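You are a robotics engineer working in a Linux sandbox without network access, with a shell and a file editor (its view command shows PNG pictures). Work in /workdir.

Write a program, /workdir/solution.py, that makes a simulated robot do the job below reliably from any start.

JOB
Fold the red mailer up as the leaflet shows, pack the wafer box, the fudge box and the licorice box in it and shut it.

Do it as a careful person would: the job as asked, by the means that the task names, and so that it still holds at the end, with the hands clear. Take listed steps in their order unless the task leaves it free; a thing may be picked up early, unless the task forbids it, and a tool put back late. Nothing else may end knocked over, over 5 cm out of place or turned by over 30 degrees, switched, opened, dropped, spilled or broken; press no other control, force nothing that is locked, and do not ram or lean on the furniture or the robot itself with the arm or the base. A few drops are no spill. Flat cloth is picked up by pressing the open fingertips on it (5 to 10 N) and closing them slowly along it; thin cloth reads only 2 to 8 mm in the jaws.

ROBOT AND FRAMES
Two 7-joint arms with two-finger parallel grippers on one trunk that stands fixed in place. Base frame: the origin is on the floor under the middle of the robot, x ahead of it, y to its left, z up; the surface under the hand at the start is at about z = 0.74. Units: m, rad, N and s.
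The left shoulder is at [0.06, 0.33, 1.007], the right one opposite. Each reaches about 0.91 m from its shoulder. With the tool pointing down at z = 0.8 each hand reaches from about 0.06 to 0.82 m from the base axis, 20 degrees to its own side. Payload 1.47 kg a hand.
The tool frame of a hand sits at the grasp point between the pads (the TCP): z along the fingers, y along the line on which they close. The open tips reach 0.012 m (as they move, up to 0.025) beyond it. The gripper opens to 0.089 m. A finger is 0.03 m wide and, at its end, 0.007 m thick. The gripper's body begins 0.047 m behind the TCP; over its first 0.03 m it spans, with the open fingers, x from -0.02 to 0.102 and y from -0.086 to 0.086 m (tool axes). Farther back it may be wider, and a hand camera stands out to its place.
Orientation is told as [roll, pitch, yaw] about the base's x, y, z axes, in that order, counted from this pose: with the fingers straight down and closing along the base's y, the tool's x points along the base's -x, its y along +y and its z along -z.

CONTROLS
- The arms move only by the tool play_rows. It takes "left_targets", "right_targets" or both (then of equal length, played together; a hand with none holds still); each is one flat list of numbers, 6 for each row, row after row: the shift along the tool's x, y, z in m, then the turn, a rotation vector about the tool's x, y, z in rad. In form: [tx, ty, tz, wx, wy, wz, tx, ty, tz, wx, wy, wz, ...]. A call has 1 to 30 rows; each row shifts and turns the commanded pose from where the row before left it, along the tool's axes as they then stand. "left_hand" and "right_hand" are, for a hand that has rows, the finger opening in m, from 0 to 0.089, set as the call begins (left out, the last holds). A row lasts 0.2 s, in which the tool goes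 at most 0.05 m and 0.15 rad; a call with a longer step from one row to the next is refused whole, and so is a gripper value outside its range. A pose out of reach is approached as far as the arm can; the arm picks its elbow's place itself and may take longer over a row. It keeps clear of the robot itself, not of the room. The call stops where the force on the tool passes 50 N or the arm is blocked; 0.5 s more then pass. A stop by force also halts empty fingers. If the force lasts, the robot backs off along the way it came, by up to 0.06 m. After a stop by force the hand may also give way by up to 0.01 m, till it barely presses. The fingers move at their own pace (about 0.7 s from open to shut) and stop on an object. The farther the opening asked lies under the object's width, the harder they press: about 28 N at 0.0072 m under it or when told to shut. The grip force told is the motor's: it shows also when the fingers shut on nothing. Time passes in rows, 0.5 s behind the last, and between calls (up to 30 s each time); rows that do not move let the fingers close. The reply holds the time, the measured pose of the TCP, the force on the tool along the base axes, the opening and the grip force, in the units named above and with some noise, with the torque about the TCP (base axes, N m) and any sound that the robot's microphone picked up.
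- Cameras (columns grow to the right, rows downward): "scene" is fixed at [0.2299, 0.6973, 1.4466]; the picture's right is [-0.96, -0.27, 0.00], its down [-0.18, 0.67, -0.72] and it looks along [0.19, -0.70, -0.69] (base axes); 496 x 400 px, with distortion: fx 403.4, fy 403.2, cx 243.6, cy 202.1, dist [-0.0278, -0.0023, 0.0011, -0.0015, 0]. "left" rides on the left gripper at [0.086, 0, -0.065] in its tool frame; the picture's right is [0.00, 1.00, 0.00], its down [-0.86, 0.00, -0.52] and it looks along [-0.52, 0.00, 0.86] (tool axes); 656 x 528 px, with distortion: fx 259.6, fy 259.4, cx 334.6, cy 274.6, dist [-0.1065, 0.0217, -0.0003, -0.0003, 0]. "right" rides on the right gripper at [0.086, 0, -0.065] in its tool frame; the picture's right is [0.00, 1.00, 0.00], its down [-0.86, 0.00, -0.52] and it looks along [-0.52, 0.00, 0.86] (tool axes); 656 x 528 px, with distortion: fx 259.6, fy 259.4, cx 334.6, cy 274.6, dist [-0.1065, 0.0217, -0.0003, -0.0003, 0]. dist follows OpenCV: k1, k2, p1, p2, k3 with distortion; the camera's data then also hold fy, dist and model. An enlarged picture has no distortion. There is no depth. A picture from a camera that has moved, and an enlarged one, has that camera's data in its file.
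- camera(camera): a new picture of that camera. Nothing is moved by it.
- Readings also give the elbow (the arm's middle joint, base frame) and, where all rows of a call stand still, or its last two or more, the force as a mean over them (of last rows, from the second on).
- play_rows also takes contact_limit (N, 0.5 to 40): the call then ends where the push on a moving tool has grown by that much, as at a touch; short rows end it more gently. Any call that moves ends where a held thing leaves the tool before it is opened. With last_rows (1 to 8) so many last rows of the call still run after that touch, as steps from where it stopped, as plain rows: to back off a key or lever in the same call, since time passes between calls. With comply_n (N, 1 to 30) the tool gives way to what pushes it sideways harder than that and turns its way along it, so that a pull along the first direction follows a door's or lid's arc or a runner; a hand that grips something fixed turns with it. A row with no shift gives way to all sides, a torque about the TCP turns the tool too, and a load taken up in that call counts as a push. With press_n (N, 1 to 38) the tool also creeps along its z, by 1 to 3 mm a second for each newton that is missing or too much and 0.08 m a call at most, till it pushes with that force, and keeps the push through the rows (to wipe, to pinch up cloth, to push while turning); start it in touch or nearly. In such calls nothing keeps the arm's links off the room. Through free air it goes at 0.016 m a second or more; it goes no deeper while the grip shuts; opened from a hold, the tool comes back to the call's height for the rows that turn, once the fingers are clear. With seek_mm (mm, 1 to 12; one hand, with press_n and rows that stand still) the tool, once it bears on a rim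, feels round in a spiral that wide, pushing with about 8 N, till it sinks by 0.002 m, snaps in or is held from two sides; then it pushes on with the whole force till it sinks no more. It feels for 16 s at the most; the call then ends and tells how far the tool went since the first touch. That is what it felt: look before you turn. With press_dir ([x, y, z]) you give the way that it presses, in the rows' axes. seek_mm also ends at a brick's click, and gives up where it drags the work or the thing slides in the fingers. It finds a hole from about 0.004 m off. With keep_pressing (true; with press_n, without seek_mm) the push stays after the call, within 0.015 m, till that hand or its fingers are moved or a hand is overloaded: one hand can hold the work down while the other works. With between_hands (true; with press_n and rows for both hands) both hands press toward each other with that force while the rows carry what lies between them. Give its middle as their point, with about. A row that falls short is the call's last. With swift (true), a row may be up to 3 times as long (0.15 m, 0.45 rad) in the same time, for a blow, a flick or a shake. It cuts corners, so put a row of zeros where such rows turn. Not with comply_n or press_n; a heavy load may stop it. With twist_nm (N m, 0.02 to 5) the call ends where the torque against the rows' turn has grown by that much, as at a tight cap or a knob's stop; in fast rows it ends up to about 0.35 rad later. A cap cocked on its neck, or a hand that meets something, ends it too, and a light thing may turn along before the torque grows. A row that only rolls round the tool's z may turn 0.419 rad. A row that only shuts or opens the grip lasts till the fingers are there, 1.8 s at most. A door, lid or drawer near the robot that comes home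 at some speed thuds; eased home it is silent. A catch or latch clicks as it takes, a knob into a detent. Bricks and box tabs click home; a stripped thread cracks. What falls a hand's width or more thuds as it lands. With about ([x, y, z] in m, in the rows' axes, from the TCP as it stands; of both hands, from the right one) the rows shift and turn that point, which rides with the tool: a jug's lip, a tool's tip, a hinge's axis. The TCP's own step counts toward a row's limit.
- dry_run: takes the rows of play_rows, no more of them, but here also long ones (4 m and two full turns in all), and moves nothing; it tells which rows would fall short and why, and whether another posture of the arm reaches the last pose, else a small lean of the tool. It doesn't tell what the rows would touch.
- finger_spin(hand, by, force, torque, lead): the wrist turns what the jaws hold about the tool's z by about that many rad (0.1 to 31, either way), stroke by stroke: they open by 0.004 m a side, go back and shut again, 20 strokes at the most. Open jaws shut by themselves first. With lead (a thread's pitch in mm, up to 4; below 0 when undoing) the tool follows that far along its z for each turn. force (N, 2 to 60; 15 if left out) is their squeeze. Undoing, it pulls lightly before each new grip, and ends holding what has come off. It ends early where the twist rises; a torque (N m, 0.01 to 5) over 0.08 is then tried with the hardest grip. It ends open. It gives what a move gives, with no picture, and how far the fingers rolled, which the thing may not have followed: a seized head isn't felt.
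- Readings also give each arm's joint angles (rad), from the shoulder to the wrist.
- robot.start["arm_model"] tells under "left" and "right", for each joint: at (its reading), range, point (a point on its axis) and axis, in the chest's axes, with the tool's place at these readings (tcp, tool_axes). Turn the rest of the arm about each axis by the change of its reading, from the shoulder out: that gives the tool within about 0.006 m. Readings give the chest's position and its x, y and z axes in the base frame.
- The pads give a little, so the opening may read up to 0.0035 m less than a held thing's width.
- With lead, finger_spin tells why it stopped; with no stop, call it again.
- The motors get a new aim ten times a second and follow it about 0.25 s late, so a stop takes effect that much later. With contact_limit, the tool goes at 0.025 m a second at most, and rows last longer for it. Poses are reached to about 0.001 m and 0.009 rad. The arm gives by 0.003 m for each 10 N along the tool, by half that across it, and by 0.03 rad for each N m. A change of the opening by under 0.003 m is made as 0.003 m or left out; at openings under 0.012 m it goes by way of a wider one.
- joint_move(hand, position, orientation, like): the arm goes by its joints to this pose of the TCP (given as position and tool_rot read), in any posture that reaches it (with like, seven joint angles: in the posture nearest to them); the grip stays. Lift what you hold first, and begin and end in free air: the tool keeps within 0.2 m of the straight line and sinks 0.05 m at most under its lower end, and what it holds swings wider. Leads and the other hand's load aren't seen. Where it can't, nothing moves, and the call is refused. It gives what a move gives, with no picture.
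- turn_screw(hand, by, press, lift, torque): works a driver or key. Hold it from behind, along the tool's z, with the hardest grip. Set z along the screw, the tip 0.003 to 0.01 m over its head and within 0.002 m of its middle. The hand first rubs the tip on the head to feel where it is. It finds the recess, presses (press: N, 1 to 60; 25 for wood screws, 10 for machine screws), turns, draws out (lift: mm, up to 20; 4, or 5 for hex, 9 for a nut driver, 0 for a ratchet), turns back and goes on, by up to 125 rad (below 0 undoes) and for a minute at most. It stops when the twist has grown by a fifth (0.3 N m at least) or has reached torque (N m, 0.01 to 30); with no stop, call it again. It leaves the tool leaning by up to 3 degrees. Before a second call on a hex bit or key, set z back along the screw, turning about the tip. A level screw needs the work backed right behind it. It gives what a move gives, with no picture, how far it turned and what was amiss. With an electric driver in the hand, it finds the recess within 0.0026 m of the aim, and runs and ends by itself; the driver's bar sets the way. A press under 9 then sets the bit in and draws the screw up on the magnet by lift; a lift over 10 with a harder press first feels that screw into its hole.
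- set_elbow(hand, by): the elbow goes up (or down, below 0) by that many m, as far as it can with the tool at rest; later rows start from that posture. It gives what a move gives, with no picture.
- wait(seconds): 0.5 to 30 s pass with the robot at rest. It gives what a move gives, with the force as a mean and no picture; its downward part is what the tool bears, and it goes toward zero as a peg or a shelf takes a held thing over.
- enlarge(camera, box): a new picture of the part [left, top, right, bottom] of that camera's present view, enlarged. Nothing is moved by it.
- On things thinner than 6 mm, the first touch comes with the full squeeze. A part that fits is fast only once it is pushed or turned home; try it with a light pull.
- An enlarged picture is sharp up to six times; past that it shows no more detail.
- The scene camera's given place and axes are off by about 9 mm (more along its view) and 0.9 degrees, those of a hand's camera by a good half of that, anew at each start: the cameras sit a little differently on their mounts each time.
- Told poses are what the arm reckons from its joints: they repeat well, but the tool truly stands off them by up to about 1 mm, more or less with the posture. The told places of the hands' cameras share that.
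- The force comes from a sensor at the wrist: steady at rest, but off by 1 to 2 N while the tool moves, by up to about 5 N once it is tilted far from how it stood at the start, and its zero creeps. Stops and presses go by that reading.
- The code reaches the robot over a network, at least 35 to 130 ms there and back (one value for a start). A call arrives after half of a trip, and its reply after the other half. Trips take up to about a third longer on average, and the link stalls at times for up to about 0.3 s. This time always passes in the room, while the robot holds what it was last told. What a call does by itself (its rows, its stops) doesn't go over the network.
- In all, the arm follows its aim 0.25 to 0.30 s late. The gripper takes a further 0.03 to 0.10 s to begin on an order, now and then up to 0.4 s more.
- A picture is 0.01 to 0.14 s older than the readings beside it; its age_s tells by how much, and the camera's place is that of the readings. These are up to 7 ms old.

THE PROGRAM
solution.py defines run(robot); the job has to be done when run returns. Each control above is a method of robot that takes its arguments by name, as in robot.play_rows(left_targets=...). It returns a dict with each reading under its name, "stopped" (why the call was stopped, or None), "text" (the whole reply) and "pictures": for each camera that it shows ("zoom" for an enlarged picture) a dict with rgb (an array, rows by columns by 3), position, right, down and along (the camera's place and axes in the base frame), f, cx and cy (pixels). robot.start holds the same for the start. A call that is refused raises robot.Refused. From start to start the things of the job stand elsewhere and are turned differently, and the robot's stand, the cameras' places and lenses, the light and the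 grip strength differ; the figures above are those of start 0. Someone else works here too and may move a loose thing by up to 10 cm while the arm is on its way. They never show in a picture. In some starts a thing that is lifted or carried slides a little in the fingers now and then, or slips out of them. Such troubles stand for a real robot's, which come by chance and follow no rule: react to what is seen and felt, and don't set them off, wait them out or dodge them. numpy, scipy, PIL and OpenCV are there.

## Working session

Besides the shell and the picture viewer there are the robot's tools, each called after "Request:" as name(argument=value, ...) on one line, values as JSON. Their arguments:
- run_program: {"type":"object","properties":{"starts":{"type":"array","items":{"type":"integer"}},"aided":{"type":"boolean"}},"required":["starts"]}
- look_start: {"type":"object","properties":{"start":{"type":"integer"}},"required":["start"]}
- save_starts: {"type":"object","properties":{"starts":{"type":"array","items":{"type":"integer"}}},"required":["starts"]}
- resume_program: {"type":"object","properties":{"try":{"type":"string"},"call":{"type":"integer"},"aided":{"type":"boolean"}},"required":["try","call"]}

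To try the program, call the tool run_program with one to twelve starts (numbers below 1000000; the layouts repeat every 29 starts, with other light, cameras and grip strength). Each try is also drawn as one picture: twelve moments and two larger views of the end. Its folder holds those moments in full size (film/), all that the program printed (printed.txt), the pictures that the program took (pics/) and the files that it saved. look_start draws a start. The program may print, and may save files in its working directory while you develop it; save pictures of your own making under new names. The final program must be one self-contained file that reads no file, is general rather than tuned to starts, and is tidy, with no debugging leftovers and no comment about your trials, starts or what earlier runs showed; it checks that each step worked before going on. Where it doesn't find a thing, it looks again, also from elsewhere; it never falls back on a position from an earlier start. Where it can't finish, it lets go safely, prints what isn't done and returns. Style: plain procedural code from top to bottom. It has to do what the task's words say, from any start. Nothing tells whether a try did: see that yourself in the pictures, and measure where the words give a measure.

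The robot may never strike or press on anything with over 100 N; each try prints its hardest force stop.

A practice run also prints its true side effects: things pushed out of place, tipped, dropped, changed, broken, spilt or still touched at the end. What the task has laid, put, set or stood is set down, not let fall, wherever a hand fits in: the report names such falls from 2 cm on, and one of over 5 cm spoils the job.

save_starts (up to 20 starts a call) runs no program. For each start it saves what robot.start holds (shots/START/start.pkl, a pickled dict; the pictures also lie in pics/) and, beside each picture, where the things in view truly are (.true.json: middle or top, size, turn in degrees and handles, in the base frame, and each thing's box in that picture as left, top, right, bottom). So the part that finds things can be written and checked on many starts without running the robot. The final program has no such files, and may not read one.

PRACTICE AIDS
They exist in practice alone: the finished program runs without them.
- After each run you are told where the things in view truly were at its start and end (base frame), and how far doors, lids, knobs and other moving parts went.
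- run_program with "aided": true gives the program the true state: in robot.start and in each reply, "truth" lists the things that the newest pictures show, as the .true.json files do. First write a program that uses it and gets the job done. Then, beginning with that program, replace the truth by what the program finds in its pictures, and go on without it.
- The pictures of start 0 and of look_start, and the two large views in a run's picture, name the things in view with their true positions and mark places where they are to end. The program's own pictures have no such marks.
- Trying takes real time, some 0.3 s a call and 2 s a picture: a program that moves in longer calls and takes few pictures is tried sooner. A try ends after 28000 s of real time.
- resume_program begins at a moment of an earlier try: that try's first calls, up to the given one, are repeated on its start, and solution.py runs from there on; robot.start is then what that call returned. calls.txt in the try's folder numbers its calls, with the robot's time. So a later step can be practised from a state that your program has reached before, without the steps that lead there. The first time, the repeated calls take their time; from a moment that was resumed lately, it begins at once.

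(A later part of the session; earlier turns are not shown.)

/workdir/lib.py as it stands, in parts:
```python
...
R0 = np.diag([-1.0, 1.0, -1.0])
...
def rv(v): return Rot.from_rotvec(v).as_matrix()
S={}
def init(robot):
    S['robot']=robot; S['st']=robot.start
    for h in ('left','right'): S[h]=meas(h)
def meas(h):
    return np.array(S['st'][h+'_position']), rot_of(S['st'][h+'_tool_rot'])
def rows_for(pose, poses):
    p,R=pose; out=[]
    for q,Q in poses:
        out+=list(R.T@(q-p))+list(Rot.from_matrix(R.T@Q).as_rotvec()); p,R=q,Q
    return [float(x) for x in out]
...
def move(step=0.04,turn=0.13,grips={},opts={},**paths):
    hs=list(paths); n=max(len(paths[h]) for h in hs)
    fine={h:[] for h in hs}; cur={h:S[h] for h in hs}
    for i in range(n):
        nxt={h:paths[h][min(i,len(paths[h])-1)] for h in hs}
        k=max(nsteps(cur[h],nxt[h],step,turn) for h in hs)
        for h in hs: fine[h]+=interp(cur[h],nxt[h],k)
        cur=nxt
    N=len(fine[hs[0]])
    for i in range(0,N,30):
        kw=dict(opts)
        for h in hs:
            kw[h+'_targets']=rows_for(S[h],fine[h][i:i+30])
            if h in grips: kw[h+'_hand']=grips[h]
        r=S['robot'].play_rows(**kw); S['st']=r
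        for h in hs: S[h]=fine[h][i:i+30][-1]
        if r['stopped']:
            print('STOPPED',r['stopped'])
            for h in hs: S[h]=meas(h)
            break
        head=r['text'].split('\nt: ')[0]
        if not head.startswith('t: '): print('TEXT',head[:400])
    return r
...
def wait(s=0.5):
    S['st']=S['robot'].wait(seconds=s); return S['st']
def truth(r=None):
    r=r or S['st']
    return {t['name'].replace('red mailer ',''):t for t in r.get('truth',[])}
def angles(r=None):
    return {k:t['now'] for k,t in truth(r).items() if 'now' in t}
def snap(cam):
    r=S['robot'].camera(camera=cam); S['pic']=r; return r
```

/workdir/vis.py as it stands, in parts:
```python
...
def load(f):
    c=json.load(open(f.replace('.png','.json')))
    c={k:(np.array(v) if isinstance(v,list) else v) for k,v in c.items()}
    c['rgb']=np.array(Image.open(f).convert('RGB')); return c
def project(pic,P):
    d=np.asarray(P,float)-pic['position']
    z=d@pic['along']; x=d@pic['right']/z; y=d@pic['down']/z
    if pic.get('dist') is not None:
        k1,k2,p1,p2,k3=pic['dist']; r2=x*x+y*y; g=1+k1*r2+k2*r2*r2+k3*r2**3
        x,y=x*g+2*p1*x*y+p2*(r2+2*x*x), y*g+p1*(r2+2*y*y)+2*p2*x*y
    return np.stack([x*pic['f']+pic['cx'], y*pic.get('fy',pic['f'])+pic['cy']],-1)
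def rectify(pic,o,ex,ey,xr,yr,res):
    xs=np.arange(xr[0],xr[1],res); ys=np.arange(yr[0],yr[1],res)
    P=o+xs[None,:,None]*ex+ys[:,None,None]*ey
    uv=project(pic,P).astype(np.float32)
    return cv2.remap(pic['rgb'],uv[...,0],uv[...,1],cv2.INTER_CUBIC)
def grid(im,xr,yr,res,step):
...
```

View /workdir/tmp/m.png

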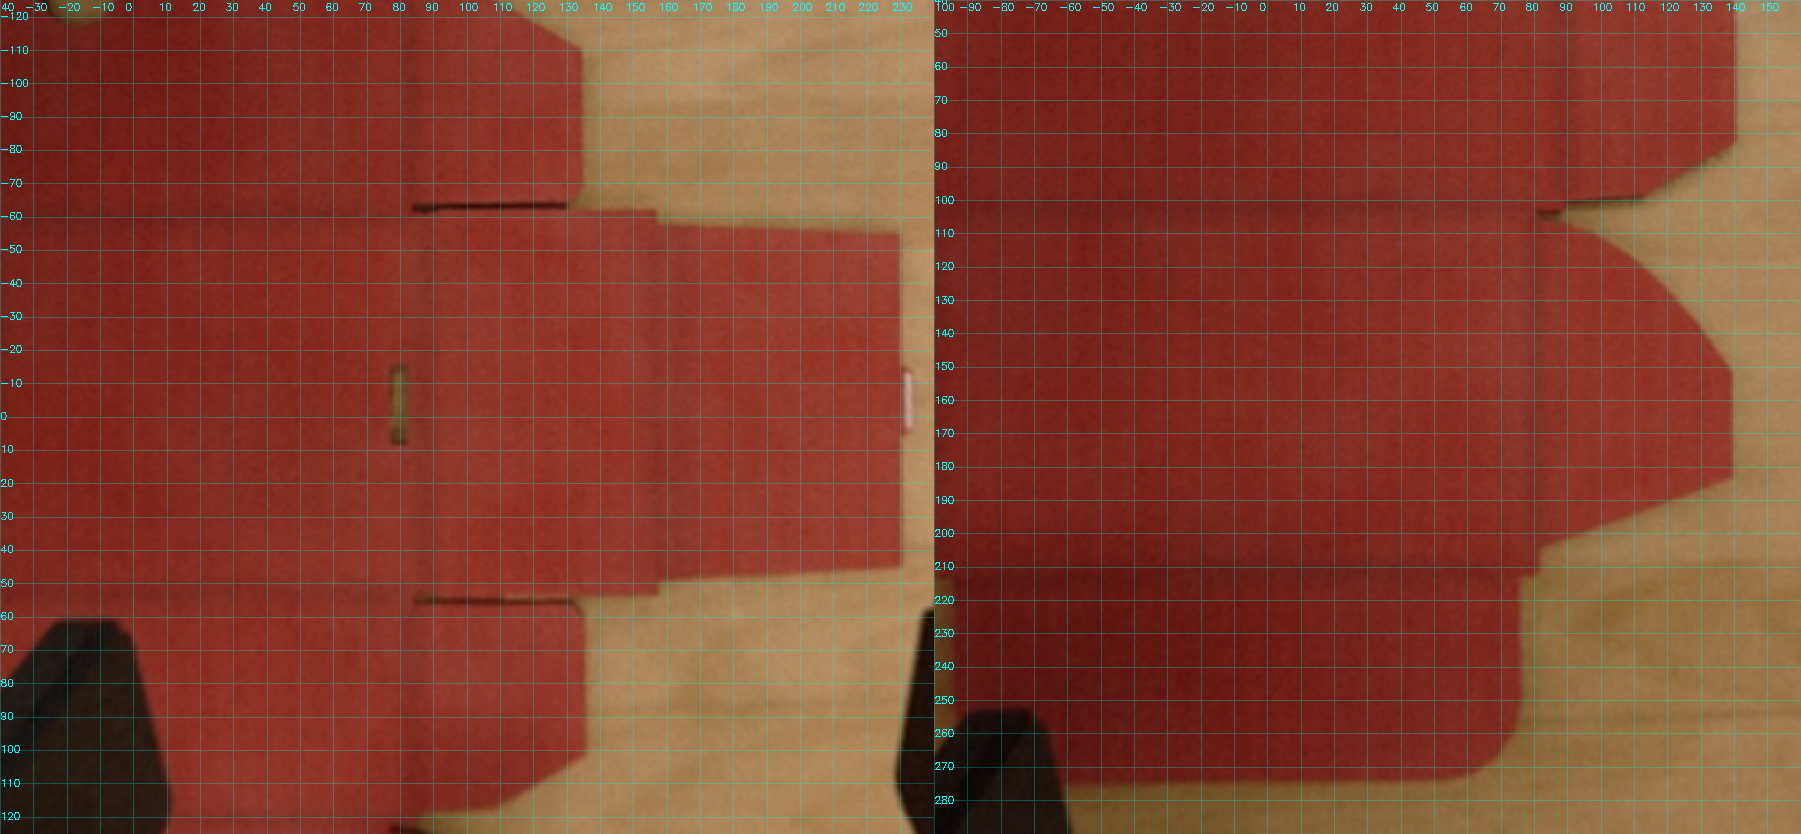

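```bash
cd /workdir; cat runs/007_start4/pics/038_left.json; echo; python3 - <<'EOF'
from vis import *
import pickle
for s in (0,4,8):
    pic=load(f'shots/{s}/pics/000_left.png')
    T=json.load(open(f'shots/{s}/pics/000_left.true.json'))['things']
    m=T[0]; a=np.radians(m['yaw']+90); ex=np.array([np.cos(a),np.sin(a),0]); ey=np.array([-np.sin(a),np.cos(a),0])
    C=np.array([np.array(m['centre'])+i*0.0515*ex+j*0.093*ey for i in(-1,1) for j in (-1,1)])
    uv=project(pic,C); print(m['name'],m['box'],uv.min(0),uv.max(0))
p1=load('runs/007_start4/pics/030_left.png')
a=np.radians(-1.3); ex=np.array([np.cos(a),np.sin(a),0]); ey=np.array([-np.sin(a),np.cos(a),0])
o=np.array([0.41,0.077,0.743])
xr,yr,res=(-0.26,0.26),(-0.14,0.29),0.0006
A=grid(rectify(p1,o,ey,ex,xr,yr,res),xr,yr,res,0.02)
B=grid(rectify(load('shots/4/pics/000_scene.png'),o,ey,ex,xr,yr,res),xr,yr,res,0.02)
Image.fromarray(np.hstack([A,B])).save('tmp/m.png')
EOF
```

```text
{"position": [0.3656, 0.1991, 0.9482], "right": [0.0025, 1.0, -0.0019], "down": [0.9708, -0.002, 0.2399], "along": [0.2399, -0.0024, -0.9708], "f": 259.6, "cx": 334.6, "cy": 274.6, "fy": 259.4, "dist": [-0.1065, 0.0217, -0.0003, -0.0003, 0], "model": "radial", "age_s": 0.044}
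red mailer [275, 18, 455, 131] [283.59270356  26.07241139] [450.01357971 133.5200047 ]
red mailer [229, 101, 408, 201] [243.15483486 116.70757157] [404.42676081 206.01419126]
red mailer [295, 228, 429, 314] [293.66326968 230.17743399] [425.40127076 313.46697195]
```

View /workdir/tmp/m.png

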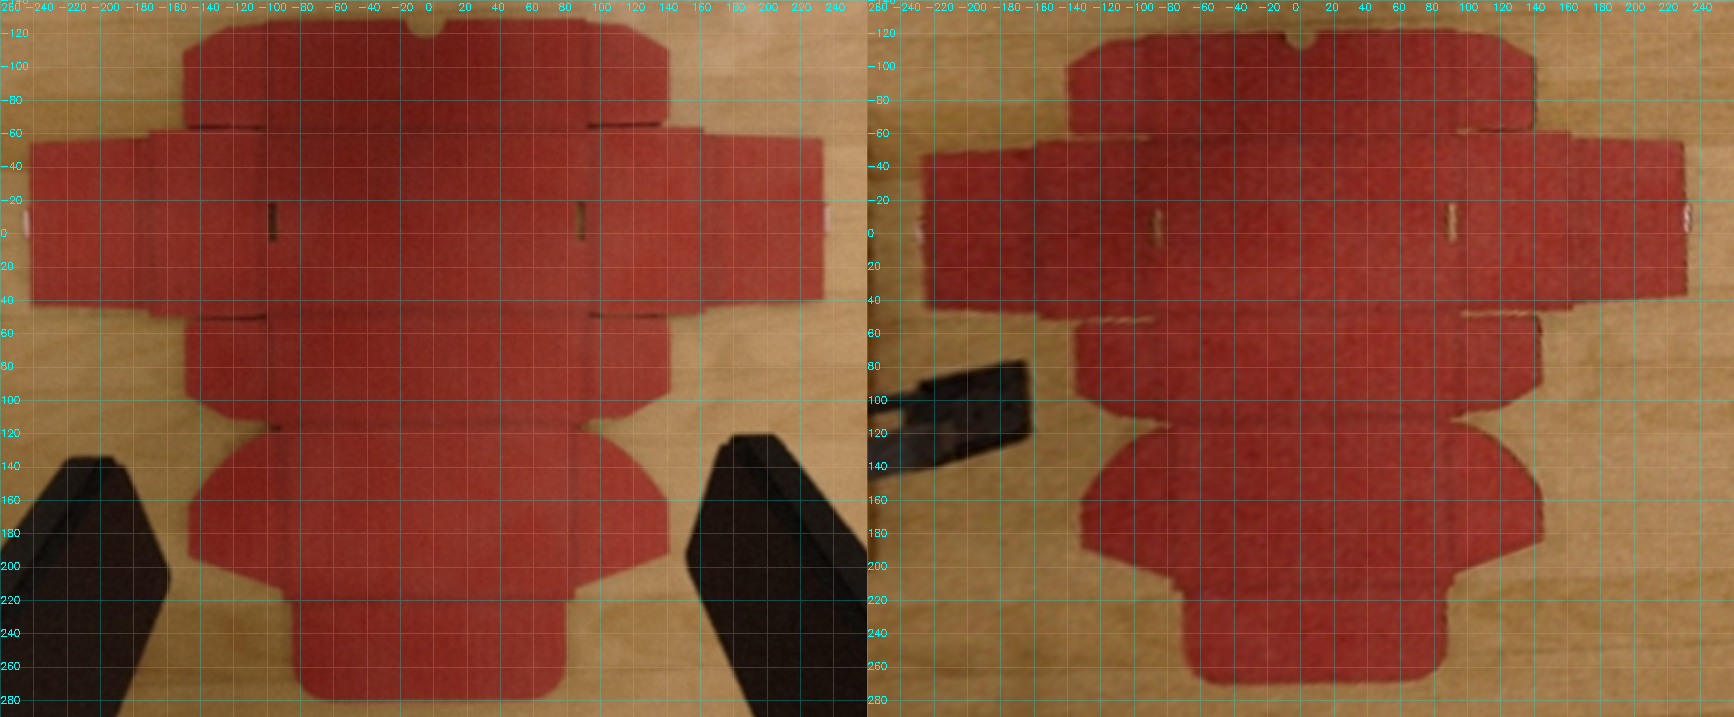

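```bash
cd /workdir
cat >> lib.py <<'EOF'
TIP=0.0242; ZT=0.740
def frame_from_truth(r=None):
    T=truth(r); m=T['red mailer']; c=np.array(m['centre'])
    a=np.radians(m['yaw']+90); best=0
    for k,t in T.items():
        if 'axis' in t and k in('front wall','back wall'):
            pass
    for k,u in (('tuck flap',1),('lid',1)):
        if k in T and abs(T[k]['centre'][2]-0.741)<0.002 and abs(T[k]['now'])<1:
            d=np.array(T[k]['centre'])-c; a=np.arctan2(d[1],d[0]); break
    S['o']=np.array([c[0],c[1],ZT]); S['M']=rv([0,0,a]); print('frame',S['o'],np.degrees(a))
def ori(yaw,lean_u=0,lean_v=0):
    """yaw deg about z in the mailer frame; the top of the hand leans toward +u / +v by these deg."""
    w=np.radians([-lean_v,lean_u,0.])
    return rv(w)@rv([0,0,np.radians(yaw)])@R0
def tip(u,v,z,O,t=(0,0,TIP)):
    R=S['M']@O
    return (S['o']+S['M']@(np.array([u,v,z])/1000)-R@np.array(t),R)
def tip_now(h,t=(0,0,TIP)):
    p,R=meas(h); return S['M'].T@(p+R@np.array(t)-S['o'])*1000
def force(h): return S['M'].T@np.array(S['st'][h+'_ft_force'])
def rep(tag,h,keys=None):
    A=angles(); m=truth().get('red mailer')
    mm=(S['M'].T@(np.array(m['centre'])-S['o'])*1000).round(0) if m else None
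    print(tag,'tip',tip_now(h).round(1),'F',force(h).round(1),{k:v for k,v in A.items() if (keys is None and abs(v)>0.5) or (keys and k in keys)},mm,m and (m['yaw'],m['tilt']))
EOF
cat lib.py > solution.py; cat >> solution.py <<'EOF'
def run(robot):
    init(robot); frame_from_truth()
    OL=ori(0,0,25); OR=ori(90,-6,0)
    move(left=[tip(25,60,120,OL),tip(25,60,12,OL)],right=[tip(-125,-50,150,OR),tip(-125,-50,10,OR)],grips=dict(left=0,right=0))
    move(left=[tip(25,60,0,OL)],step=0.002,opts=dict(contact_limit=3)); rep('hold','left')
    move(left=[(S['left'][0]-[0,0,0.004],S['left'][1])]); rep('hold','left')
    move(right=[tip(-125,-50,-3,OR)],step=0.002,opts=dict(contact_limit=2)); rep('table','right')
    z=tip_now('right')[2]+0.4
    move(right=[tip(-125,-50,z,OR)]); snap('scene')
    move(right=[tip(-112,-50,z,OR)],step=0.002,opts=dict(contact_limit=2)); wait(); rep('edge','right')
    u0=tip_now('right')[0]; L=-51.5-(u0+5)-1.0
    for a in (3,6,10,15,20,30,40):
        r=np.radians(a)
        move(right=[tip(-51.5-L*np.cos(r)-5,-50,z+L*np.sin(r),OR)],step=0.003); rep('lift %d'%a,'right')
    snap('scene')
    p=tip_now('right'); move(right=[tip(p[0]-30,-50,p[2],OR)],step=0.01); rep('rel','right')
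    for k in range(3): wait(3); rep('wait','right')
    snap('scene')
EOF
```

```text
(no output)
```

Request:
run_program(starts=[4], aided=true)

```text
start 4: the program ran to its end; ended at 33 s after 21 calls; force stops 0; side effects: treat box is still touched; picture: runs/008_start4/film.png
truly, at the start (base frame, m): red mailer middle [0.41, 0.077, 0.741], turned -91.0 degrees; wafer box middle [0.384, -0.244, 0.758], turned 83.0 degrees; red mailer inside top [0.414, 0.077, 0.743], turned -91.0 degrees; fudge box middle [0.469, -0.247, 0.759], turned 88.0 degrees; licorice box middle [0.554, -0.25, 0.758], turned 93.0 degrees; red mailer back wall middle [0.493, 0.075, 0.741], turned to -0.0 degrees (shut 90.0, open 0.0); treat board middle [0.469, -0.247, 0.744], turned 88.0 degrees; red mailer left back ear middle [0.495, 0.187, 0.741], turned to 0.0 degrees (shut 90.0, open 0.0); red mailer left outer wall middle [0.413, 0.202, 0.741], turned to -0.0 degrees (shut 90.0, open 0.0); red mailer lid middle [0.575, 0.073, 0.741], turned to -0.0 degrees (shut 90.0, open 0.0); red mailer front wall middle [0.328, 0.079, 0.741], turned to 0.0 degrees (shut 90.0, open 0.0); red mailer right back ear middle [0.489, -0.038, 0.741], turned to 0.0 degrees (shut 90.0, open 0.0); red mailer right outer wall middle [0.407, -0.048, 0.741], turned to -0.0 degrees (shut 90.0, open 0.0); red mailer left wall top middle [0.414, 0.237, 0.741], turned to -0.0 degrees (shut 90.0, open 0.0); red mailer left lid wing middle [0.577, 0.178, 0.741], turned to 0.0 degrees (shut 90.0, open 0.0); red mailer left front ear middle [0.331, 0.191, 0.741], turned to -0.0 degrees (shut 90.0, open 0.0)
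truly, at the end (base frame, m): red mailer middle [0.411, 0.078, 0.741], turned -91.0 degrees; wafer box middle [0.384, -0.244, 0.758], turned 83.0 degrees; red mailer inside top [0.415, 0.078, 0.743], turned -91.0 degrees; fudge box middle [0.469, -0.247, 0.759], turned 88.0 degrees; licorice box middle [0.554, -0.25, 0.758], turned 93.0 degrees; red mailer left outer wall middle [0.414, 0.203, 0.742], turned to 0.0 degrees (shut 90.0, open 0.0); red mailer left back ear middle [0.495, 0.188, 0.742], turned to 0.0 degrees (shut 90.0, open 0.0); red mailer back wall middle [0.494, 0.076, 0.741], turned to -0.0 degrees (shut 90.0, open 0.0); red mailer left wall top middle [0.415, 0.237, 0.742], turned to -0.0 degrees (shut 90.0, open 0.0); red mailer front wall middle [0.328, 0.08, 0.742], turned to 0.0 degrees (shut 90.0, open 0.0); red mailer right front ear middle [0.326, -0.033, 0.742], turned to 0.0 degrees (shut 90.0, open 0.0); red mailer left front ear middle [0.332, 0.192, 0.742], turned to 0.0 degrees (shut 90.0, open 0.0); red mailer left inner wall middle [0.416, 0.271, 0.741], turned to -0.0 degrees (shut 90.0, open 0.0); red mailer left lid wing middle [0.578, 0.178, 0.742], turned to 0.0 degrees (shut 90.0, open 0.0); red mailer lid middle [0.575, 0.073, 0.741], turned to 0.0 degrees (shut 90.0, open 0.0); red mailer right outer wall middle [0.408, -0.047, 0.741], turned to -0.0 degrees (shut 90.0, open 0.0)
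truly, parts that move: red mailer back wall turns from 90 (shut) to 0 (open) degrees: -0 at the start, -0 to -0 on the way, -0 at the end; red mailer left back ear turns from 90 (shut) to 0 (open) degrees: 0 at the start, 0 to 0 on the way, 0 at the end; red mailer left outer wall turns from 90 (shut) to 0 (open) degrees: -0 at the start, -0 to -0 on the way, 0 at the end; red mailer lid turns from 90 (shut) to 0 (open) degrees: -0 at the start, -0 to -0 on the way, 0 at the end; red mailer front wall turns from 90 (shut) to 0 (open) degrees: 0 at the start, 0 to 0 on the way, 0 at the end; red mailer right back ear turns from 90 (shut) to 0 (open) degrees: 0 at the start, 0 to 0 on the way, 0 at the end; red mailer right outer wall turns from 90 (shut) to 0 (open) degrees: -0 at the start, -0 to -0 on the way, -0 at the end; red mailer left wall top turns from 90 (shut) to 0 (open) degrees: -0 at the start, -0 to -0 on the way, -0 at the end
frame [0.41  0.077 0.74 ] -1.3887165895513256
STOPPED stopped in row 6 (left hand): the force on the tool changed by as much as was asked; the commanded pose now lies on the row's line, as far along as the tool got
hold tip [24.4 58.9  5.1] F [-0.5  0.3  0.9] {} [1. 1. 1.] (-91.0, 0)
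hold tip [24.7 59.4  3.8] F [-2.8  1.7  9.2] {} [1. 1. 1.] (-91.0, 0)
STOPPED stopped in row 7 (right hand): the force on the tool changed by as much as was asked; the commanded pose now lies on the row's line, as far along as the tool got
table tip [-125.5  -50.6    0.1] F [-0.2 -0.2  0.2] {} [1. 1. 1.] (-91.0, 0)
STOPPED stopped in row 3 (right hand): the force on the tool changed by as much as was asked; the commanded pose now lies on the row's line, as far along as the tool got
edge tip [-122.7  -50.3    0.1] F [-0.1 -0.  -0.3] {} [1. 1. 1.] (-91.0, 0)
lift 3 tip [-122.5  -50.1    4.1] F [ 0.   0.  -0.4] {} [1. 1. 1.] (-91.0, 0)
lift 6 tip [-122.4  -49.6    7.7] F [-0.1 -0.  -0.4] {} [1. 1. 1.] (-91.0, 0)
lift 10 tip [-120.6  -49.7   12.3] F [-0.1 -0.  -0.2] {} [1. 1. 1.] (-91.0, 0)
lift 15 tip [-120.   -49.4   17.5] F [-0.1 -0.4 -0.4] {} [1. 1. 1.] (-91.0, 0)
lift 20 tip [-117.9  -50.1   23.1] F [-0.2 -0.1 -0.4] {} [1. 1. 1.] (-91.0, 0)
lift 30 tip [-113.   -49.2   33. ] F [-0.2  0.2 -0.4] {} [1. 1. 1.] (-91.0, 0)
lift 40 tip [-106.6  -49.3   42.8] F [ 0.1  0.1 -0.4] {} [1. 1. 1.] (-91.0, 0)
rel tip [-136.7  -50.5   43. ] F [-0.2  0.1 -0.4] {} [1. 1. 1.] (-91.0, 0)
wait tip [-136.9  -50.4   42.9] F [-0.1  0.1 -0.4] {} [1. 1. 1.] (-91.0, 0)
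wait tip [-136.8  -50.4   42.9] F [ 0.   0.  -0.2] {} [1. 1. 1.] (-91.0, 0)
wait tip [-136.8  -50.4   42.9] F [-0.1 -0.  -0.3] {} [1. 1. 1.] (-91.0, 0)
```

```bash
cd /workdir; cat lib.py > solution.py; cat >> solution.py <<'EOF'
def run(robot):
    init(robot); frame_from_truth()
    OL=ori(0,0,25); OR=ori(90,-3,0)
    move(left=[tip(25,60,120,OL),tip(25,60,12,OL)],right=[tip(-125,-50,150,OR),tip(-125,-50,10,OR)],grips=dict(left=0,right=0))
    move(left=[tip(25,60,0,OL)],step=0.002,opts=dict(contact_limit=3)); rep('hold','left')
    move(left=[(S['left'][0]-[0,0,0.006],S['left'][1])]); rep('hold','left')
    move(right=[tip(-125,-50,-3,OR)],step=0.002,opts=dict(contact_limit=2)); rep('table','right')
    z=tip_now('right')[2]+1.2
    move(right=[tip(-125,-50,z,OR)]); snap('scene')
    for u in (-122,-121,-120,-119,-118,-117.5):
        move(right=[tip(u,-50,z,OR)],step=0.002); rep('edge','right')
    L=117.5-5-51.5
    for a in (2,4,6,10,15,20,30,40):
        r=np.radians(a)
        move(right=[tip(-51.5-L*np.cos(r)-5,-50,z+L*np.sin(r),OR)],step=0.003); rep('lift %d'%a,'right')
    snap('scene')
    p=tip_now('right'); move(right=[tip(p[0]-30,-50,p[2],OR)],step=0.01); rep('rel','right')
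    for k in range(3): wait(3); rep('wait','right')
    snap('scene')
EOF
```

```text
(no output)
```

Request:
run_program(starts=[4], aided=true)

```text
start 4: the program ran to its end; ended at 37 s after 26 calls; force stops 0; side effects: treat box is still touched; picture: runs/009_start4/film.png
truly, at the start (base frame, m): red mailer middle [0.41, 0.077, 0.741], turned -91.0 degrees; wafer box middle [0.384, -0.244, 0.758], turned 83.0 degrees; red mailer inside top [0.414, 0.077, 0.743], turned -91.0 degrees; fudge box middle [0.469, -0.247, 0.759], turned 88.0 degrees; licorice box middle [0.554, -0.25, 0.758], turned 93.0 degrees; red mailer back wall middle [0.493, 0.075, 0.741], turned to -0.0 degrees (shut 90.0, open 0.0); treat board middle [0.469, -0.247, 0.744], turned 88.0 degrees; red mailer left back ear middle [0.495, 0.187, 0.741], turned to 0.0 degrees (shut 90.0, open 0.0); red mailer left outer wall middle [0.413, 0.202, 0.741], turned to -0.0 degrees (shut 90.0, open 0.0); red mailer lid middle [0.575, 0.073, 0.741], turned to -0.0 degrees (shut 90.0, open 0.0); red mailer front wall middle [0.328, 0.079, 0.741], turned to 0.0 degrees (shut 90.0, open 0.0); red mailer right back ear middle [0.489, -0.038, 0.741], turned to 0.0 degrees (shut 90.0, open 0.0); red mailer right outer wall middle [0.407, -0.048, 0.741], turned to -0.0 degrees (shut 90.0, open 0.0); red mailer left wall top middle [0.414, 0.237, 0.741], turned to -0.0 degrees (shut 90.0, open 0.0); red mailer left lid wing middle [0.577, 0.178, 0.741], turned to 0.0 degrees (shut 90.0, open 0.0); red mailer left front ear middle [0.331, 0.191, 0.741], turned to -0.0 degrees (shut 90.0, open 0.0)
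truly, at the end (base frame, m): red mailer middle [0.411, 0.077, 0.741], turned -91.0 degrees; wafer box middle [0.384, -0.244, 0.758], turned 83.0 degrees; red mailer inside top [0.415, 0.077, 0.743], turned -91.0 degrees; fudge box middle [0.469, -0.247, 0.759], turned 88.0 degrees; licorice box middle [0.554, -0.25, 0.758], turned 93.0 degrees; red mailer left outer wall middle [0.414, 0.202, 0.741], turned to 0.0 degrees (shut 90.0, open 0.0); red mailer left back ear middle [0.495, 0.188, 0.742], turned to 0.0 degrees (shut 90.0, open 0.0); red mailer back wall middle [0.494, 0.075, 0.741], turned to 0.0 degrees (shut 90.0, open 0.0); red mailer front wall middle [0.328, 0.079, 0.741], turned to -0.0 degrees (shut 90.0, open 0.0); red mailer left wall top middle [0.415, 0.237, 0.741], turned to -0.0 degrees (shut 90.0, open 0.0); red mailer right front ear middle [0.326, -0.033, 0.742], turned to 0.0 degrees (shut 90.0, open 0.0); red mailer left front ear middle [0.332, 0.192, 0.742], turned to 0.0 degrees (shut 90.0, open 0.0); red mailer left inner wall middle [0.415, 0.271, 0.741], turned to 0.0 degrees (shut 90.0, open 0.0); red mailer left lid wing middle [0.577, 0.178, 0.742], turned to 0.0 degrees (shut 90.0, open 0.0); red mailer lid middle [0.575, 0.073, 0.741], turned to 0.0 degrees (shut 90.0, open 0.0); red mailer right outer wall middle [0.407, -0.048, 0.741], turned to -0.0 degrees (shut 90.0, open 0.0)
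truly, parts that move: red mailer back wall turns from 90 (shut) to 0 (open) degrees: -0 at the start, -0 to -0 on the way, 0 at the end; red mailer left back ear turns from 90 (shut) to 0 (open) degrees: 0 at the start, 0 to 0 on the way, 0 at the end; red mailer left outer wall turns from 90 (shut) to 0 (open) degrees: -0 at the start, -0 to -0 on the way, 0 at the end; red mailer lid turns from 90 (shut) to 0 (open) degrees: -0 at the start, -0 to -0 on the way, 0 at the end; red mailer front wall turns from 90 (shut) to 0 (open) degrees: 0 at the start, 0 to 0 on the way, -0 at the end; red mailer right back ear turns from 90 (shut) to 0 (open) degrees: 0 at the start, 0 to 0 on the way, 0 at the end; red mailer right outer wall turns from 90 (shut) to 0 (open) degrees: -0 at the start, -0 to -0 on the way, -0 at the end; red mailer left wall top turns from 90 (shut) to 0 (open) degrees: -0 at the start, -0 to -0 on the way, -0 at the end
frame [0.41  0.077 0.74 ] -1.3887165895513256
STOPPED stopped in row 6 (left hand): the force on the tool changed by as much as was asked; the commanded pose now lies on the row's line, as far along as the tool got
hold tip [24.7 59.4  5.1] F [-0.3  0.2  0.9] {} [0. 0. 1.] (-91.0, 0)
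hold tip [24.6 59.5  3.7] F [-4.3  2.4 14.8] {} [0. 0. 1.] (-91.0, 0)
STOPPED stopped in row 7 (right hand): the force on the tool changed by as much as was asked; the commanded pose now lies on the row's line, as far along as the tool got
table tip [-125.4  -50.5   -0.1] F [-0.   0.2  0. ] {} [1. 0. 1.] (-91.0, 0)
edge tip [-121.7  -50.6    1. ] F [ 0.1  0.  -0.2] {} [1. 0. 1.] (-91.0, 0)
edge tip [-121.   -50.4    1.1] F [ 0.   0.  -0.2] {} [1. 0. 1.] (-91.0, 0)
edge tip [-120.   -50.2    1.5] F [-0.6 -0.3  0.9] {} [1. 0. 1.] (-91.0, 0)
edge tip [-119.5  -49.9    1.5] F [-2.  -0.9  2.9] {} [1. 0. 1.] (-91.0, 0)
edge tip [-118.3  -49.7    2.1] F [-2.6 -0.2  4. ] {} [1. 0. 1.] (-91.0, 0)
edge tip [-118.3  -49.7    2.1] F [-2.9 -0.3  4.1] {} [1. 0. 1.] (-91.0, 0)
lift 2 tip [-117.   -50.9    2.9] F [-0.1 -0.  -0.1] {} [1. 0. 1.] (-91.0, 0)
lift 4 tip [-116.9  -50.6    5.2] F [-0.   0.1 -0.1] {} [1. 0. 1.] (-91.0, 0)
lift 6 tip [-117.2  -50.6    7.4] F [-0.1  0.3 -0.4] {} [1. 0. 1.] (-91.0, 0)
lift 10 tip [-116.6  -50.3   11.5] F [-0.1 -0.  -0.6] {} [1. 0. 1.] (-91.0, 0)
lift 15 tip [-114.7  -49.9   17.1] F [-0.2 -0.2 -0.2] {} [1. 0. 1.] (-91.0, 0)
lift 20 tip [-113.7  -49.9   21.8] F [ 0.   0.  -0.1] {} [1. 0. 1.] (-91.0, 0)
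lift 30 tip [-109.7  -50.5   31.3] F [-0.   0.1 -0.1] {} [1. 0. 1.] (-91.0, 0)
lift 40 tip [-103.7  -50.5   40.3] F [-0.2 -0.   0. ] {} [1. 0. 1.] (-91.0, 0)
rel tip [-133.7  -50.6   40.1] F [0.3 0.  0. ] {} [1. 0. 1.] (-91.0, 0)
wait tip [-133.6  -50.6   40. ] F [-0.   0.2  0. ] {} [1. 0. 1.] (-91.0, 0)
wait tip [-133.6  -50.6   40. ] F [ 0.  -0.1  0. ] {} [1. 0. 1.] (-91.0, 0)
wait tip [-133.6  -50.6   40. ] F [ 0.1 -0.1 -0.1] {} [1. 0. 1.] (-91.0, 0)
```

```bash
cd /workdir
cat lib.py > solution.py; cat >> solution.py <<'EOF'
def run(robot):
    init(robot); frame_from_truth()
    OL=ori(0,0,25); OR=ori(0,-1,0); C=(-0.0154,0,TIP)
    move(left=[tip(25,60,120,OL),tip(25,60,12,OL)],right=[tip(-120,-60,150,OR,C),tip(-120,-60,10,OR,C)],grips=dict(left=0,right=0))
    move(left=[tip(25,60,0,OL)],step=0.002,opts=dict(contact_limit=3)); rep('hold','left')
    move(left=[(S['left'][0]-[0,0,0.006],S['left'][1])]); rep('hold','left')
    move(right=[tip(-120,-60,-3,OR,C)],step=0.002,opts=dict(contact_limit=2)); rep('table','right')
    z=tip_now('right',C)[2]+0.7
    move(right=[tip(-120,-60,z,OR,C)]); snap('scene')
    for u in (-116,-115,-114,-113,-112.5):
        move(right=[tip(u,-60,z,OR,C)],step=0.002); rep('edge','right')
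    L=112.5-51.5
    for a in (2,4,6,10,15,20,30,40):
        r=np.radians(a)
        move(right=[tip(-51.5-L*np.cos(r),-60,z+L*np.sin(r),OR,C)],step=0.003); rep('lift %d'%a,'right')
    snap('scene')
    p=tip_now('right'); move(right=[tip(p[0]-30,-60,p[2],OR)],step=0.01); rep('rel','right')
    for k in range(3): wait(3); rep('wait','right')
    snap('scene')
EOF
```

```text
(no output)
```

Request:
run_program(starts=[4], aided=true)

```text
start 4: the program ran to its end; ended at 34 s after 25 calls; force stops 0; side effects: none; picture: runs/010_start4/film.png
truly, at the start (base frame, m): red mailer middle [0.41, 0.077, 0.741], turned -91.0 degrees; wafer box middle [0.384, -0.244, 0.758], turned 83.0 degrees; red mailer inside top [0.414, 0.077, 0.743], turned -91.0 degrees; fudge box middle [0.469, -0.247, 0.759], turned 88.0 degrees; licorice box middle [0.554, -0.25, 0.758], turned 93.0 degrees; red mailer back wall middle [0.493, 0.075, 0.741], turned to -0.0 degrees (shut 90.0, open 0.0); treat board middle [0.469, -0.247, 0.744], turned 88.0 degrees; red mailer left back ear middle [0.495, 0.187, 0.741], turned to 0.0 degrees (shut 90.0, open 0.0); red mailer left outer wall middle [0.413, 0.202, 0.741], turned to -0.0 degrees (shut 90.0, open 0.0); red mailer lid middle [0.575, 0.073, 0.741], turned to -0.0 degrees (shut 90.0, open 0.0); red mailer front wall middle [0.328, 0.079, 0.741], turned to 0.0 degrees (shut 90.0, open 0.0); red mailer right back ear middle [0.489, -0.038, 0.741], turned to 0.0 degrees (shut 90.0, open 0.0); red mailer right outer wall middle [0.407, -0.048, 0.741], turned to -0.0 degrees (shut 90.0, open 0.0); red mailer left wall top middle [0.414, 0.237, 0.741], turned to -0.0 degrees (shut 90.0, open 0.0);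 red mailer left lid wing middle [0.577, 0.178, 0.741], turned to 0.0 degrees (shut 90.0, open 0.0); red mailer left front ear middle [0.331, 0.191, 0.741], turned to -0.0 degrees (shut 90.0, open 0.0)
truly, at the end (base frame, m): red mailer middle [0.41, 0.077, 0.741], turned -91.0 degrees; wafer box middle [0.384, -0.244, 0.758], turned 83.0 degrees; red mailer inside top [0.414, 0.077, 0.743], turned -91.0 degrees; fudge box middle [0.469, -0.247, 0.759], turned 88.0 degrees; licorice box middle [0.554, -0.25, 0.758], turned 93.0 degrees; red mailer left outer wall middle [0.413, 0.202, 0.741], turned to -0.0 degrees (shut 90.0, open 0.0); red mailer left back ear middle [0.495, 0.187, 0.741], turned to 0.0 degrees (shut 90.0, open 0.0); red mailer back wall middle [0.493, 0.075, 0.741], turned to -0.0 degrees (shut 90.0, open 0.0); red mailer left wall top middle [0.414, 0.237, 0.741], turned to -0.0 degrees (shut 90.0, open 0.0); red mailer left front ear middle [0.331, 0.191, 0.741], turned to -0.0 degrees (shut 90.0, open 0.0); red mailer front wall middle [0.328, 0.079, 0.741], turned to 0.0 degrees (shut 90.0, open 0.0); red mailer left inner wall middle [0.415, 0.271, 0.741], turned to -0.0 degrees (shut 90.0, open 0.0); red mailer left lid wing middle [0.577, 0.178, 0.741], turned to 0.0 degrees (shut 90.0, open 0.0); red mailer lid middle [0.575, 0.073, 0.741], turned to -0.0 degrees (shut 90.0, open 0.0); red mailer right back ear middle [0.489, -0.038, 0.741], turned to 0.0 degrees (shut 90.0, open 0.0); red mailer right outer wall middle [0.407, -0.048, 0.741], turned to -0.0 degrees (shut 90.0, open 0.0)
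truly, parts that move: red mailer back wall turns from 90 (shut) to 0 (open) degrees: -0 at the start, -0 to -0 on the way, -0 at the end; red mailer left back ear turns from 90 (shut) to 0 (open) degrees: 0 at the start, 0 to 0 on the way, 0 at the end; red mailer left outer wall turns from 90 (shut) to 0 (open) degrees: -0 at the start, -0 to -0 on the way, -0 at the end; red mailer lid turns from 90 (shut) to 0 (open) degrees: -0 at the start, -0 to -0 on the way, -0 at the end; red mailer front wall turns from 90 (shut) to 0 (open) degrees: 0 at the start, 0 to 0 on the way, 0 at the end; red mailer right back ear turns from 90 (shut) to 0 (open) degrees: 0 at the start, 0 to 0 on the way, 0 at the end; red mailer right outer wall turns from 90 (shut) to 0 (open) degrees: -0 at the start, -0 to -0 on the way, -0 at the end; red mailer left wall top turns from 90 (shut) to 0 (open) degrees: -0 at the start, -0 to -0 on the way, -0 at the end
frame [0.41  0.077 0.74 ] -1.3887165895513256
hold tip [ 28.4  51.4 133.3] F [0.1 0.3 0. ] {} [0. 0. 1.] (-91.0, 0)
hold tip [ 28.2  52.1 127.2] F [ 0.1  0.3 -0.3] {} [0. 0. 1.] (-91.0, 0)
table tip [ -88.9 -137.8  164.3] F [ 0.1  0.1 -0.1] {} [0. 0. 1.] (-91.0, 0)
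edge tip [ -85.3 -137.7  184.1] F [ 0.4 -0.1 -0.3] {} [0. 0. 1.] (-91.0, 0)
edge tip [ -83.7 -138.4  184.2] F [ 0.  -0.1 -0.1] {} [0. 0. 1.] (-91.0, 0)
edge tip [ -82.9 -138.1  184.2] F [-0.1 -0.  -0.1] {} [0. 0. 1.] (-91.0, 0)
edge tip [ -82.  -137.9  184. ] F [-0.1 -0.  -0.1] {} [0. 0. 1.] (-91.0, 0)
edge tip [ -82.1 -137.9  184. ] F [-0.2  0.2 -0.2] {} [0. 0. 1.] (-91.0, 0)
lift 2 tip [ -81.1 -137.5  186.3] F [0.2 0.2 0. ] {} [0. 0. 1.] (-91.0, 0)
lift 4 tip [ -81.3 -137.4  188.5] F [ 0.2  0.1 -0.2] {} [0. 0. 1.] (-91.0, 0)
lift 6 tip [ -81.1 -137.3  190.3] F [-0.1  0.1  0. ] {} [0. 0. 1.] (-91.0, 0)
lift 10 tip [ -81.  -138.6  194.9] F [ 0.1  0.  -0.3] {} [0. 0. 1.] (-91.0, 0)
lift 15 tip [ -79.6 -138.2  199.9] F [-0.1  0.3  0.5] {} [0. 0. 1.] (-91.0, 0)
lift 20 tip [ -78.2 -137.7  205.2] F [ 0.2  0.2 -0.3] {} [0. 0. 1.] (-91.0, 0)
lift 30 tip [ -73.4 -137.9  214.8] F [ 0.1  0.  -0.1] {} [0. 0. 1.] (-91.0, 0)
lift 40 tip [ -67.2 -138.   223.1] F [ 0.   0.  -0.1] {} [0. 0. 1.] (-91.0, 0)
rel tip [ -50.  -137.8  242.7] F [-0.2  0.1  0. ] {} [0. 0. 1.] (-91.0, 0)
wait tip [ -50.1 -137.8  242.5] F [0. 0. 0.] {} [0. 0. 1.] (-91.0, 0)
wait tip [ -50.1 -137.8  242.5] F [-0.2  0.2 -0.1] {} [0. 0. 1.] (-91.0, 0)
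wait tip [ -50.1 -137.8  242.5] F [-0.3 -0.1  0. ] {} [0. 0. 1.] (-91.0, 0)
```

```bash
cd /workdir; python3 - <<'EOF'
s=open('lib.py').read()
old=s[s.index("        if r['stopped']:"):s.index("    return r\ndef show")]
new='''        extra=[l for l in r['text'].split('\\n') if not l.startswith(('t: ','left_','right_','chest ','left joints allow','right joints allow'))]
        if extra and not (r['stopped'] and 'as much as was asked' in r['stopped'] and len(extra)==1): print('TEXT',r['stopped'],'|',' / '.join(extra)[:500])
        if r['stopped']:
            for h in hs: S[h]=meas(h)
            break
'''
open('lib.py','w').write(s.replace(old,new))
EOF
cat lib.py > solution.py; cat >> solution.py <<'EOF'
def run(robot):
    init(robot); frame_from_truth()
    OL=ori(0,0,25); OR=ori(0,-1,-20); C=(-0.0154,-0.004,TIP)
    move(left=[tip(25,60,120,OL),tip(25,60,12,OL)],grips=dict(left=0))
    move(left=[tip(25,60,0,OL)],step=0.002,opts=dict(contact_limit=3)); rep('hold','left')
    move(left=[(S['left'][0]-[0,0,0.006],S['left'][1])]); rep('hold','left')
    for lv in (0,-10,-20):
        O=ori(0,-1,lv); r=robot.dry_run(right_targets=rows_for(S['right'],[tip(-120,-160,150,O,C),tip(-120,-160,10,O,C),tip(-120,-60,10,O,C),tip(-120,-20,10,O,C),tip(-120,20,10,O,C),tip(-120,60,10,O,C)])); print(r['text'][:900], [k for k in r])
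    move(right=[tip(-120,-160,150,OR,C),tip(-120,-60,10,OR,C)],grips=dict(right=0))
    move(right=[tip(-120,-60,-3,OR,C)],step=0.002,opts=dict(contact_limit=2)); rep('table','right')
    z=tip_now('right',C)[2]+0.7
    move(right=[tip(-120,-60,z,OR,C)]); snap('scene')
    for u in (-116,-115,-114,-113,-112.5):
        move(right=[tip(u,-60,z,OR,C)],step=0.002); rep('edge','right')
    L=112.5-51.5
    for a in (2,4,6,10,15,20,30,40):
        r=np.radians(a)
        move(right=[tip(-51.5-L*np.cos(r),-60,z+L*np.sin(r),OR,C)],step=0.003); rep('lift %d'%a,'right')
    snap('scene')
    p=tip_now('right'); move(right=[tip(p[0]-30,-60,p[2],OR)],step=0.01); rep('rel','right')
    for k in range(3): wait(3); rep('wait','right')
    snap('scene')
EOF
```

```text
(no output)
```

Request:
run_program(starts=[4], aided=true)

```text
start 4: the program ran to its end; ended at 40 s after 29 calls; force stops 0; side effects: treat box is still touched; picture: runs/011_start4/film.png
truly, at the start (base frame, m): red mailer middle [0.41, 0.077, 0.741], turned -91.0 degrees; wafer box middle [0.384, -0.244, 0.758], turned 83.0 degrees; red mailer inside top [0.414, 0.077, 0.743], turned -91.0 degrees; fudge box middle [0.469, -0.247, 0.759], turned 88.0 degrees; licorice box middle [0.554, -0.25, 0.758], turned 93.0 degrees; red mailer back wall middle [0.493, 0.075, 0.741], turned to -0.0 degrees (shut 90.0, open 0.0); treat board middle [0.469, -0.247, 0.744], turned 88.0 degrees; red mailer left back ear middle [0.495, 0.187, 0.741], turned to 0.0 degrees (shut 90.0, open 0.0); red mailer left outer wall middle [0.413, 0.202, 0.741], turned to -0.0 degrees (shut 90.0, open 0.0); red mailer lid middle [0.575, 0.073, 0.741], turned to -0.0 degrees (shut 90.0, open 0.0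); red mailer front wall middle [0.328, 0.079, 0.741], turned to 0.0 degrees (shut 90.0, open 0.0); red mailer right back ear middle [0.489, -0.038, 0.741], turned to 0.0 degrees (shut 90.0, open 0.0); red mailer right outer wall middle [0.407, -0.048, 0.741], turned to -0.0 degrees (shut 90.0, open 0.0); red mailer left wall top middle [0.414, 0.237, 0.741], turned to -0.0 degrees (shut 90.0, open 0.0); red mailer left lid wing middle [0.577, 0.178, 0.741], turned to 0.0 degrees (shut 90.0, open 0.0); red mailer left front ear middle [0.331, 0.191, 0.741], turned to -0.0 degrees (shut 90.0, open 0.0)
truly, at the end (base frame, m): red mailer middle [0.412, 0.077, 0.741], turned -91.0 degrees; wafer box middle [0.384, -0.244, 0.758], turned 83.0 degrees; red mailer inside top [0.416, 0.077, 0.743], turned -91.0 degrees; fudge box middle [0.469, -0.247, 0.759], turned 88.0 degrees; licorice box middle [0.554, -0.25, 0.758], turned 93.0 degrees; red mailer left outer wall middle [0.414, 0.202, 0.742], turned to 0.0 degrees (shut 90.0, open 0.0); red mailer left back ear middle [0.495, 0.188, 0.742], turned to 0.0 degrees (shut 90.0, open 0.0); red mailer back wall middle [0.495, 0.076, 0.741], turned to -0.0 degrees (shut 90.0, open 0.0); red mailer left wall top middle [0.414, 0.237, 0.742], turned to -0.0 degrees (shut 90.0, open 0.0); red mailer right front ear middle [0.329, -0.034, 0.742], turned to 0.0 degrees (shut 90.0, open 0.0); red mailer front wall middle [0.329, 0.078, 0.742], turned to 0.3 degrees (shut 90.0, open 0.0); red mailer left front ear middle [0.332, 0.191, 0.742], turned to 0.0 degrees (shut 90.0, open 0.0); red mailer left inner wall middle [0.415, 0.271, 0.742], turned to -0.0 degrees (shut 90.0, open 0.0); red mailer left lid wing middle [0.578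, 0.179, 0.742], turned to 0.0 degrees (shut 90.0, open 0.0); red mailer lid middle [0.576, 0.074, 0.741], turned to 0.0 degrees (shut 90.0, open 0.0); red mailer right outer wall middle [0.41, -0.048, 0.741], turned to -0.0 degrees (shut 90.0, open 0.0)
truly, parts that move: red mailer back wall turns from 90 (shut) to 0 (open) degrees: -0 at the start, -0 to -0 on the way, -0 at the end; red mailer left back ear turns from 90 (shut) to 0 (open) degrees: 0 at the start, 0 to 0 on the way, 0 at the end; red mailer left outer wall turns from 90 (shut) to 0 (open) degrees: -0 at the start, -0 to -0 on the way, 0 at the end; red mailer lid turns from 90 (shut) to 0 (open) degrees: -0 at the start, -0 to -0 on the way, 0 at the end; red mailer front wall turns from 90 (shut) to 0 (open) degrees: 0 at the start, 0 to 0.3 on the way, 0.3 at the end; red mailer right back ear turns from 90 (shut) to 0 (open) degrees: 0 at the start, 0 to 0 on the way, 0 at the end; red mailer right outer wall turns from 90 (shut) to 0 (open) degrees: -0 at the start, -0 to -0 on the way, -0 at the end; red mailer left wall top turns from 90 (shut) to 0 (open) degrees: -0 at the start, -0 to -0 on the way, -0 at the end
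frame [0.41  0.077 0.74 ] -1.3887165895513256
hold tip [25.1 59.3  5. ] F [-0.3 -0.1  1. ] {} [0. 0. 1.] (-91.0, 0)
hold tip [25.2 59.6  3.6] F [-4.7  2.4 15.1] {} [0. 0. 1.] (-91.0, 0)
right hand would fall short: row 1, 2, 3, 4, 5, 6 (row 1: the arm would meet the robot's body; short by 0.038 m and 0.0 rad; another posture of the arm reaches the last pose) ['stopped', 'text', 'right hand would fall short', 'truth', 'pictures']
right hand would fall short: row 3, 4, 5, 6 (row 3: the arm would meet the robot's body; short by 0.1 m and 0.0 rad; another posture of the arm reaches the last pose) ['stopped', 'text', 'right hand would fall short', 'truth', 'pictures']
right hand would fall short: row 2, 5, 6 (row 2: the arm would meet the robot's body; short by 0.071 m and 0.0 rad; another posture of the arm reaches the last pose) ['stopped', 'text', 'right hand would fall short', 'truth', 'pictures']
table tip [-134.7  -56.3    1.9] F [ 0.8  0.  -0.7] {} [0. 0. 1.] (-91.0, 0)
edge tip [-132.1  -56.     1.8] F [ 0.9 -0.1 -0.9] {} [0. 0. 1.] (-91.0, 0)
edge tip [-131.   -55.5    1.9] F [ 0.8 -0.4 -0.9] {} [0. 0. 1.] (-91.0, 0)
edge tip [-129.7  -56.4    1.9] F [ 0.9  0.  -1. ] {} [0. 0. 1.] (-91.0, 0)
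edge tip [-128.8  -56.3    1.7] F [-0.5 -0.8 -0.6] {} [1. 0. 1.] (-91.0, 0)
edge tip [-128.8  -56.2    1.7] F [-0.3 -0.7 -0.9] {} [1. 0. 1.] (-91.0, 0)
lift 2 tip [-127.6  -55.8    4.2] F [ 0.7  0.  -1. ] {} [2. 0. 1.] (-91.0, 0)
lift 4 tip [-127.9  -56.     6. ] F [ 0.6 -0.1 -1. ] {} [2. 0. 1.] (-91.0, 0)
lift 6 tip [-127.8  -56.     8.1] F [ 0.9 -0.1 -0.8] {} [2. 0. 1.] (-91.0, 0)
lift 10 tip [-127.9  -57.    12.2] F [ 0.8 -0.5 -1. ] {} [2. 0. 1.] (-91.0, 0)
lift 15 tip [-126.9  -55.8   17.5] F [ 0.8 -0.3 -1.1] {} [2. 0. 1.] (-91.0, 0)
lift 20 tip [-124.8  -55.6   22.9] F [ 1.  -0.2 -0.9] {} [2. 0. 1.] (-91.0, 0)
lift 30 tip [-120.2  -56.2   32.7] F [ 0.9  0.  -0.9] {} [2. 0. 1.] (-91.0, 0)
lift 40 tip [-114.2  -55.8   40.3] F [ 0.8 -0.2 -0.8] {} [2. 0. 1.] (-91.0, 0)
rel tip [-144.6  -60.4   39.2] F [ 0.9 -0.3 -0.7] {} [2. 0. 1.] (-91.0, 0)
wait tip [-144.5  -60.2   39.2] F [ 0.9 -0.3 -0.5] {} [2. 0. 1.] (-91.0, 0)
wait tip [-144.5  -60.2   39.3] F [ 1.  -0.3 -0.8] {} [2. 0. 1.] (-91.0, 0)
wait tip [-144.5  -60.2   39.2] F [ 1.  -0.3 -0.9] {} [2. 0. 1.] (-91.0, 0)
```

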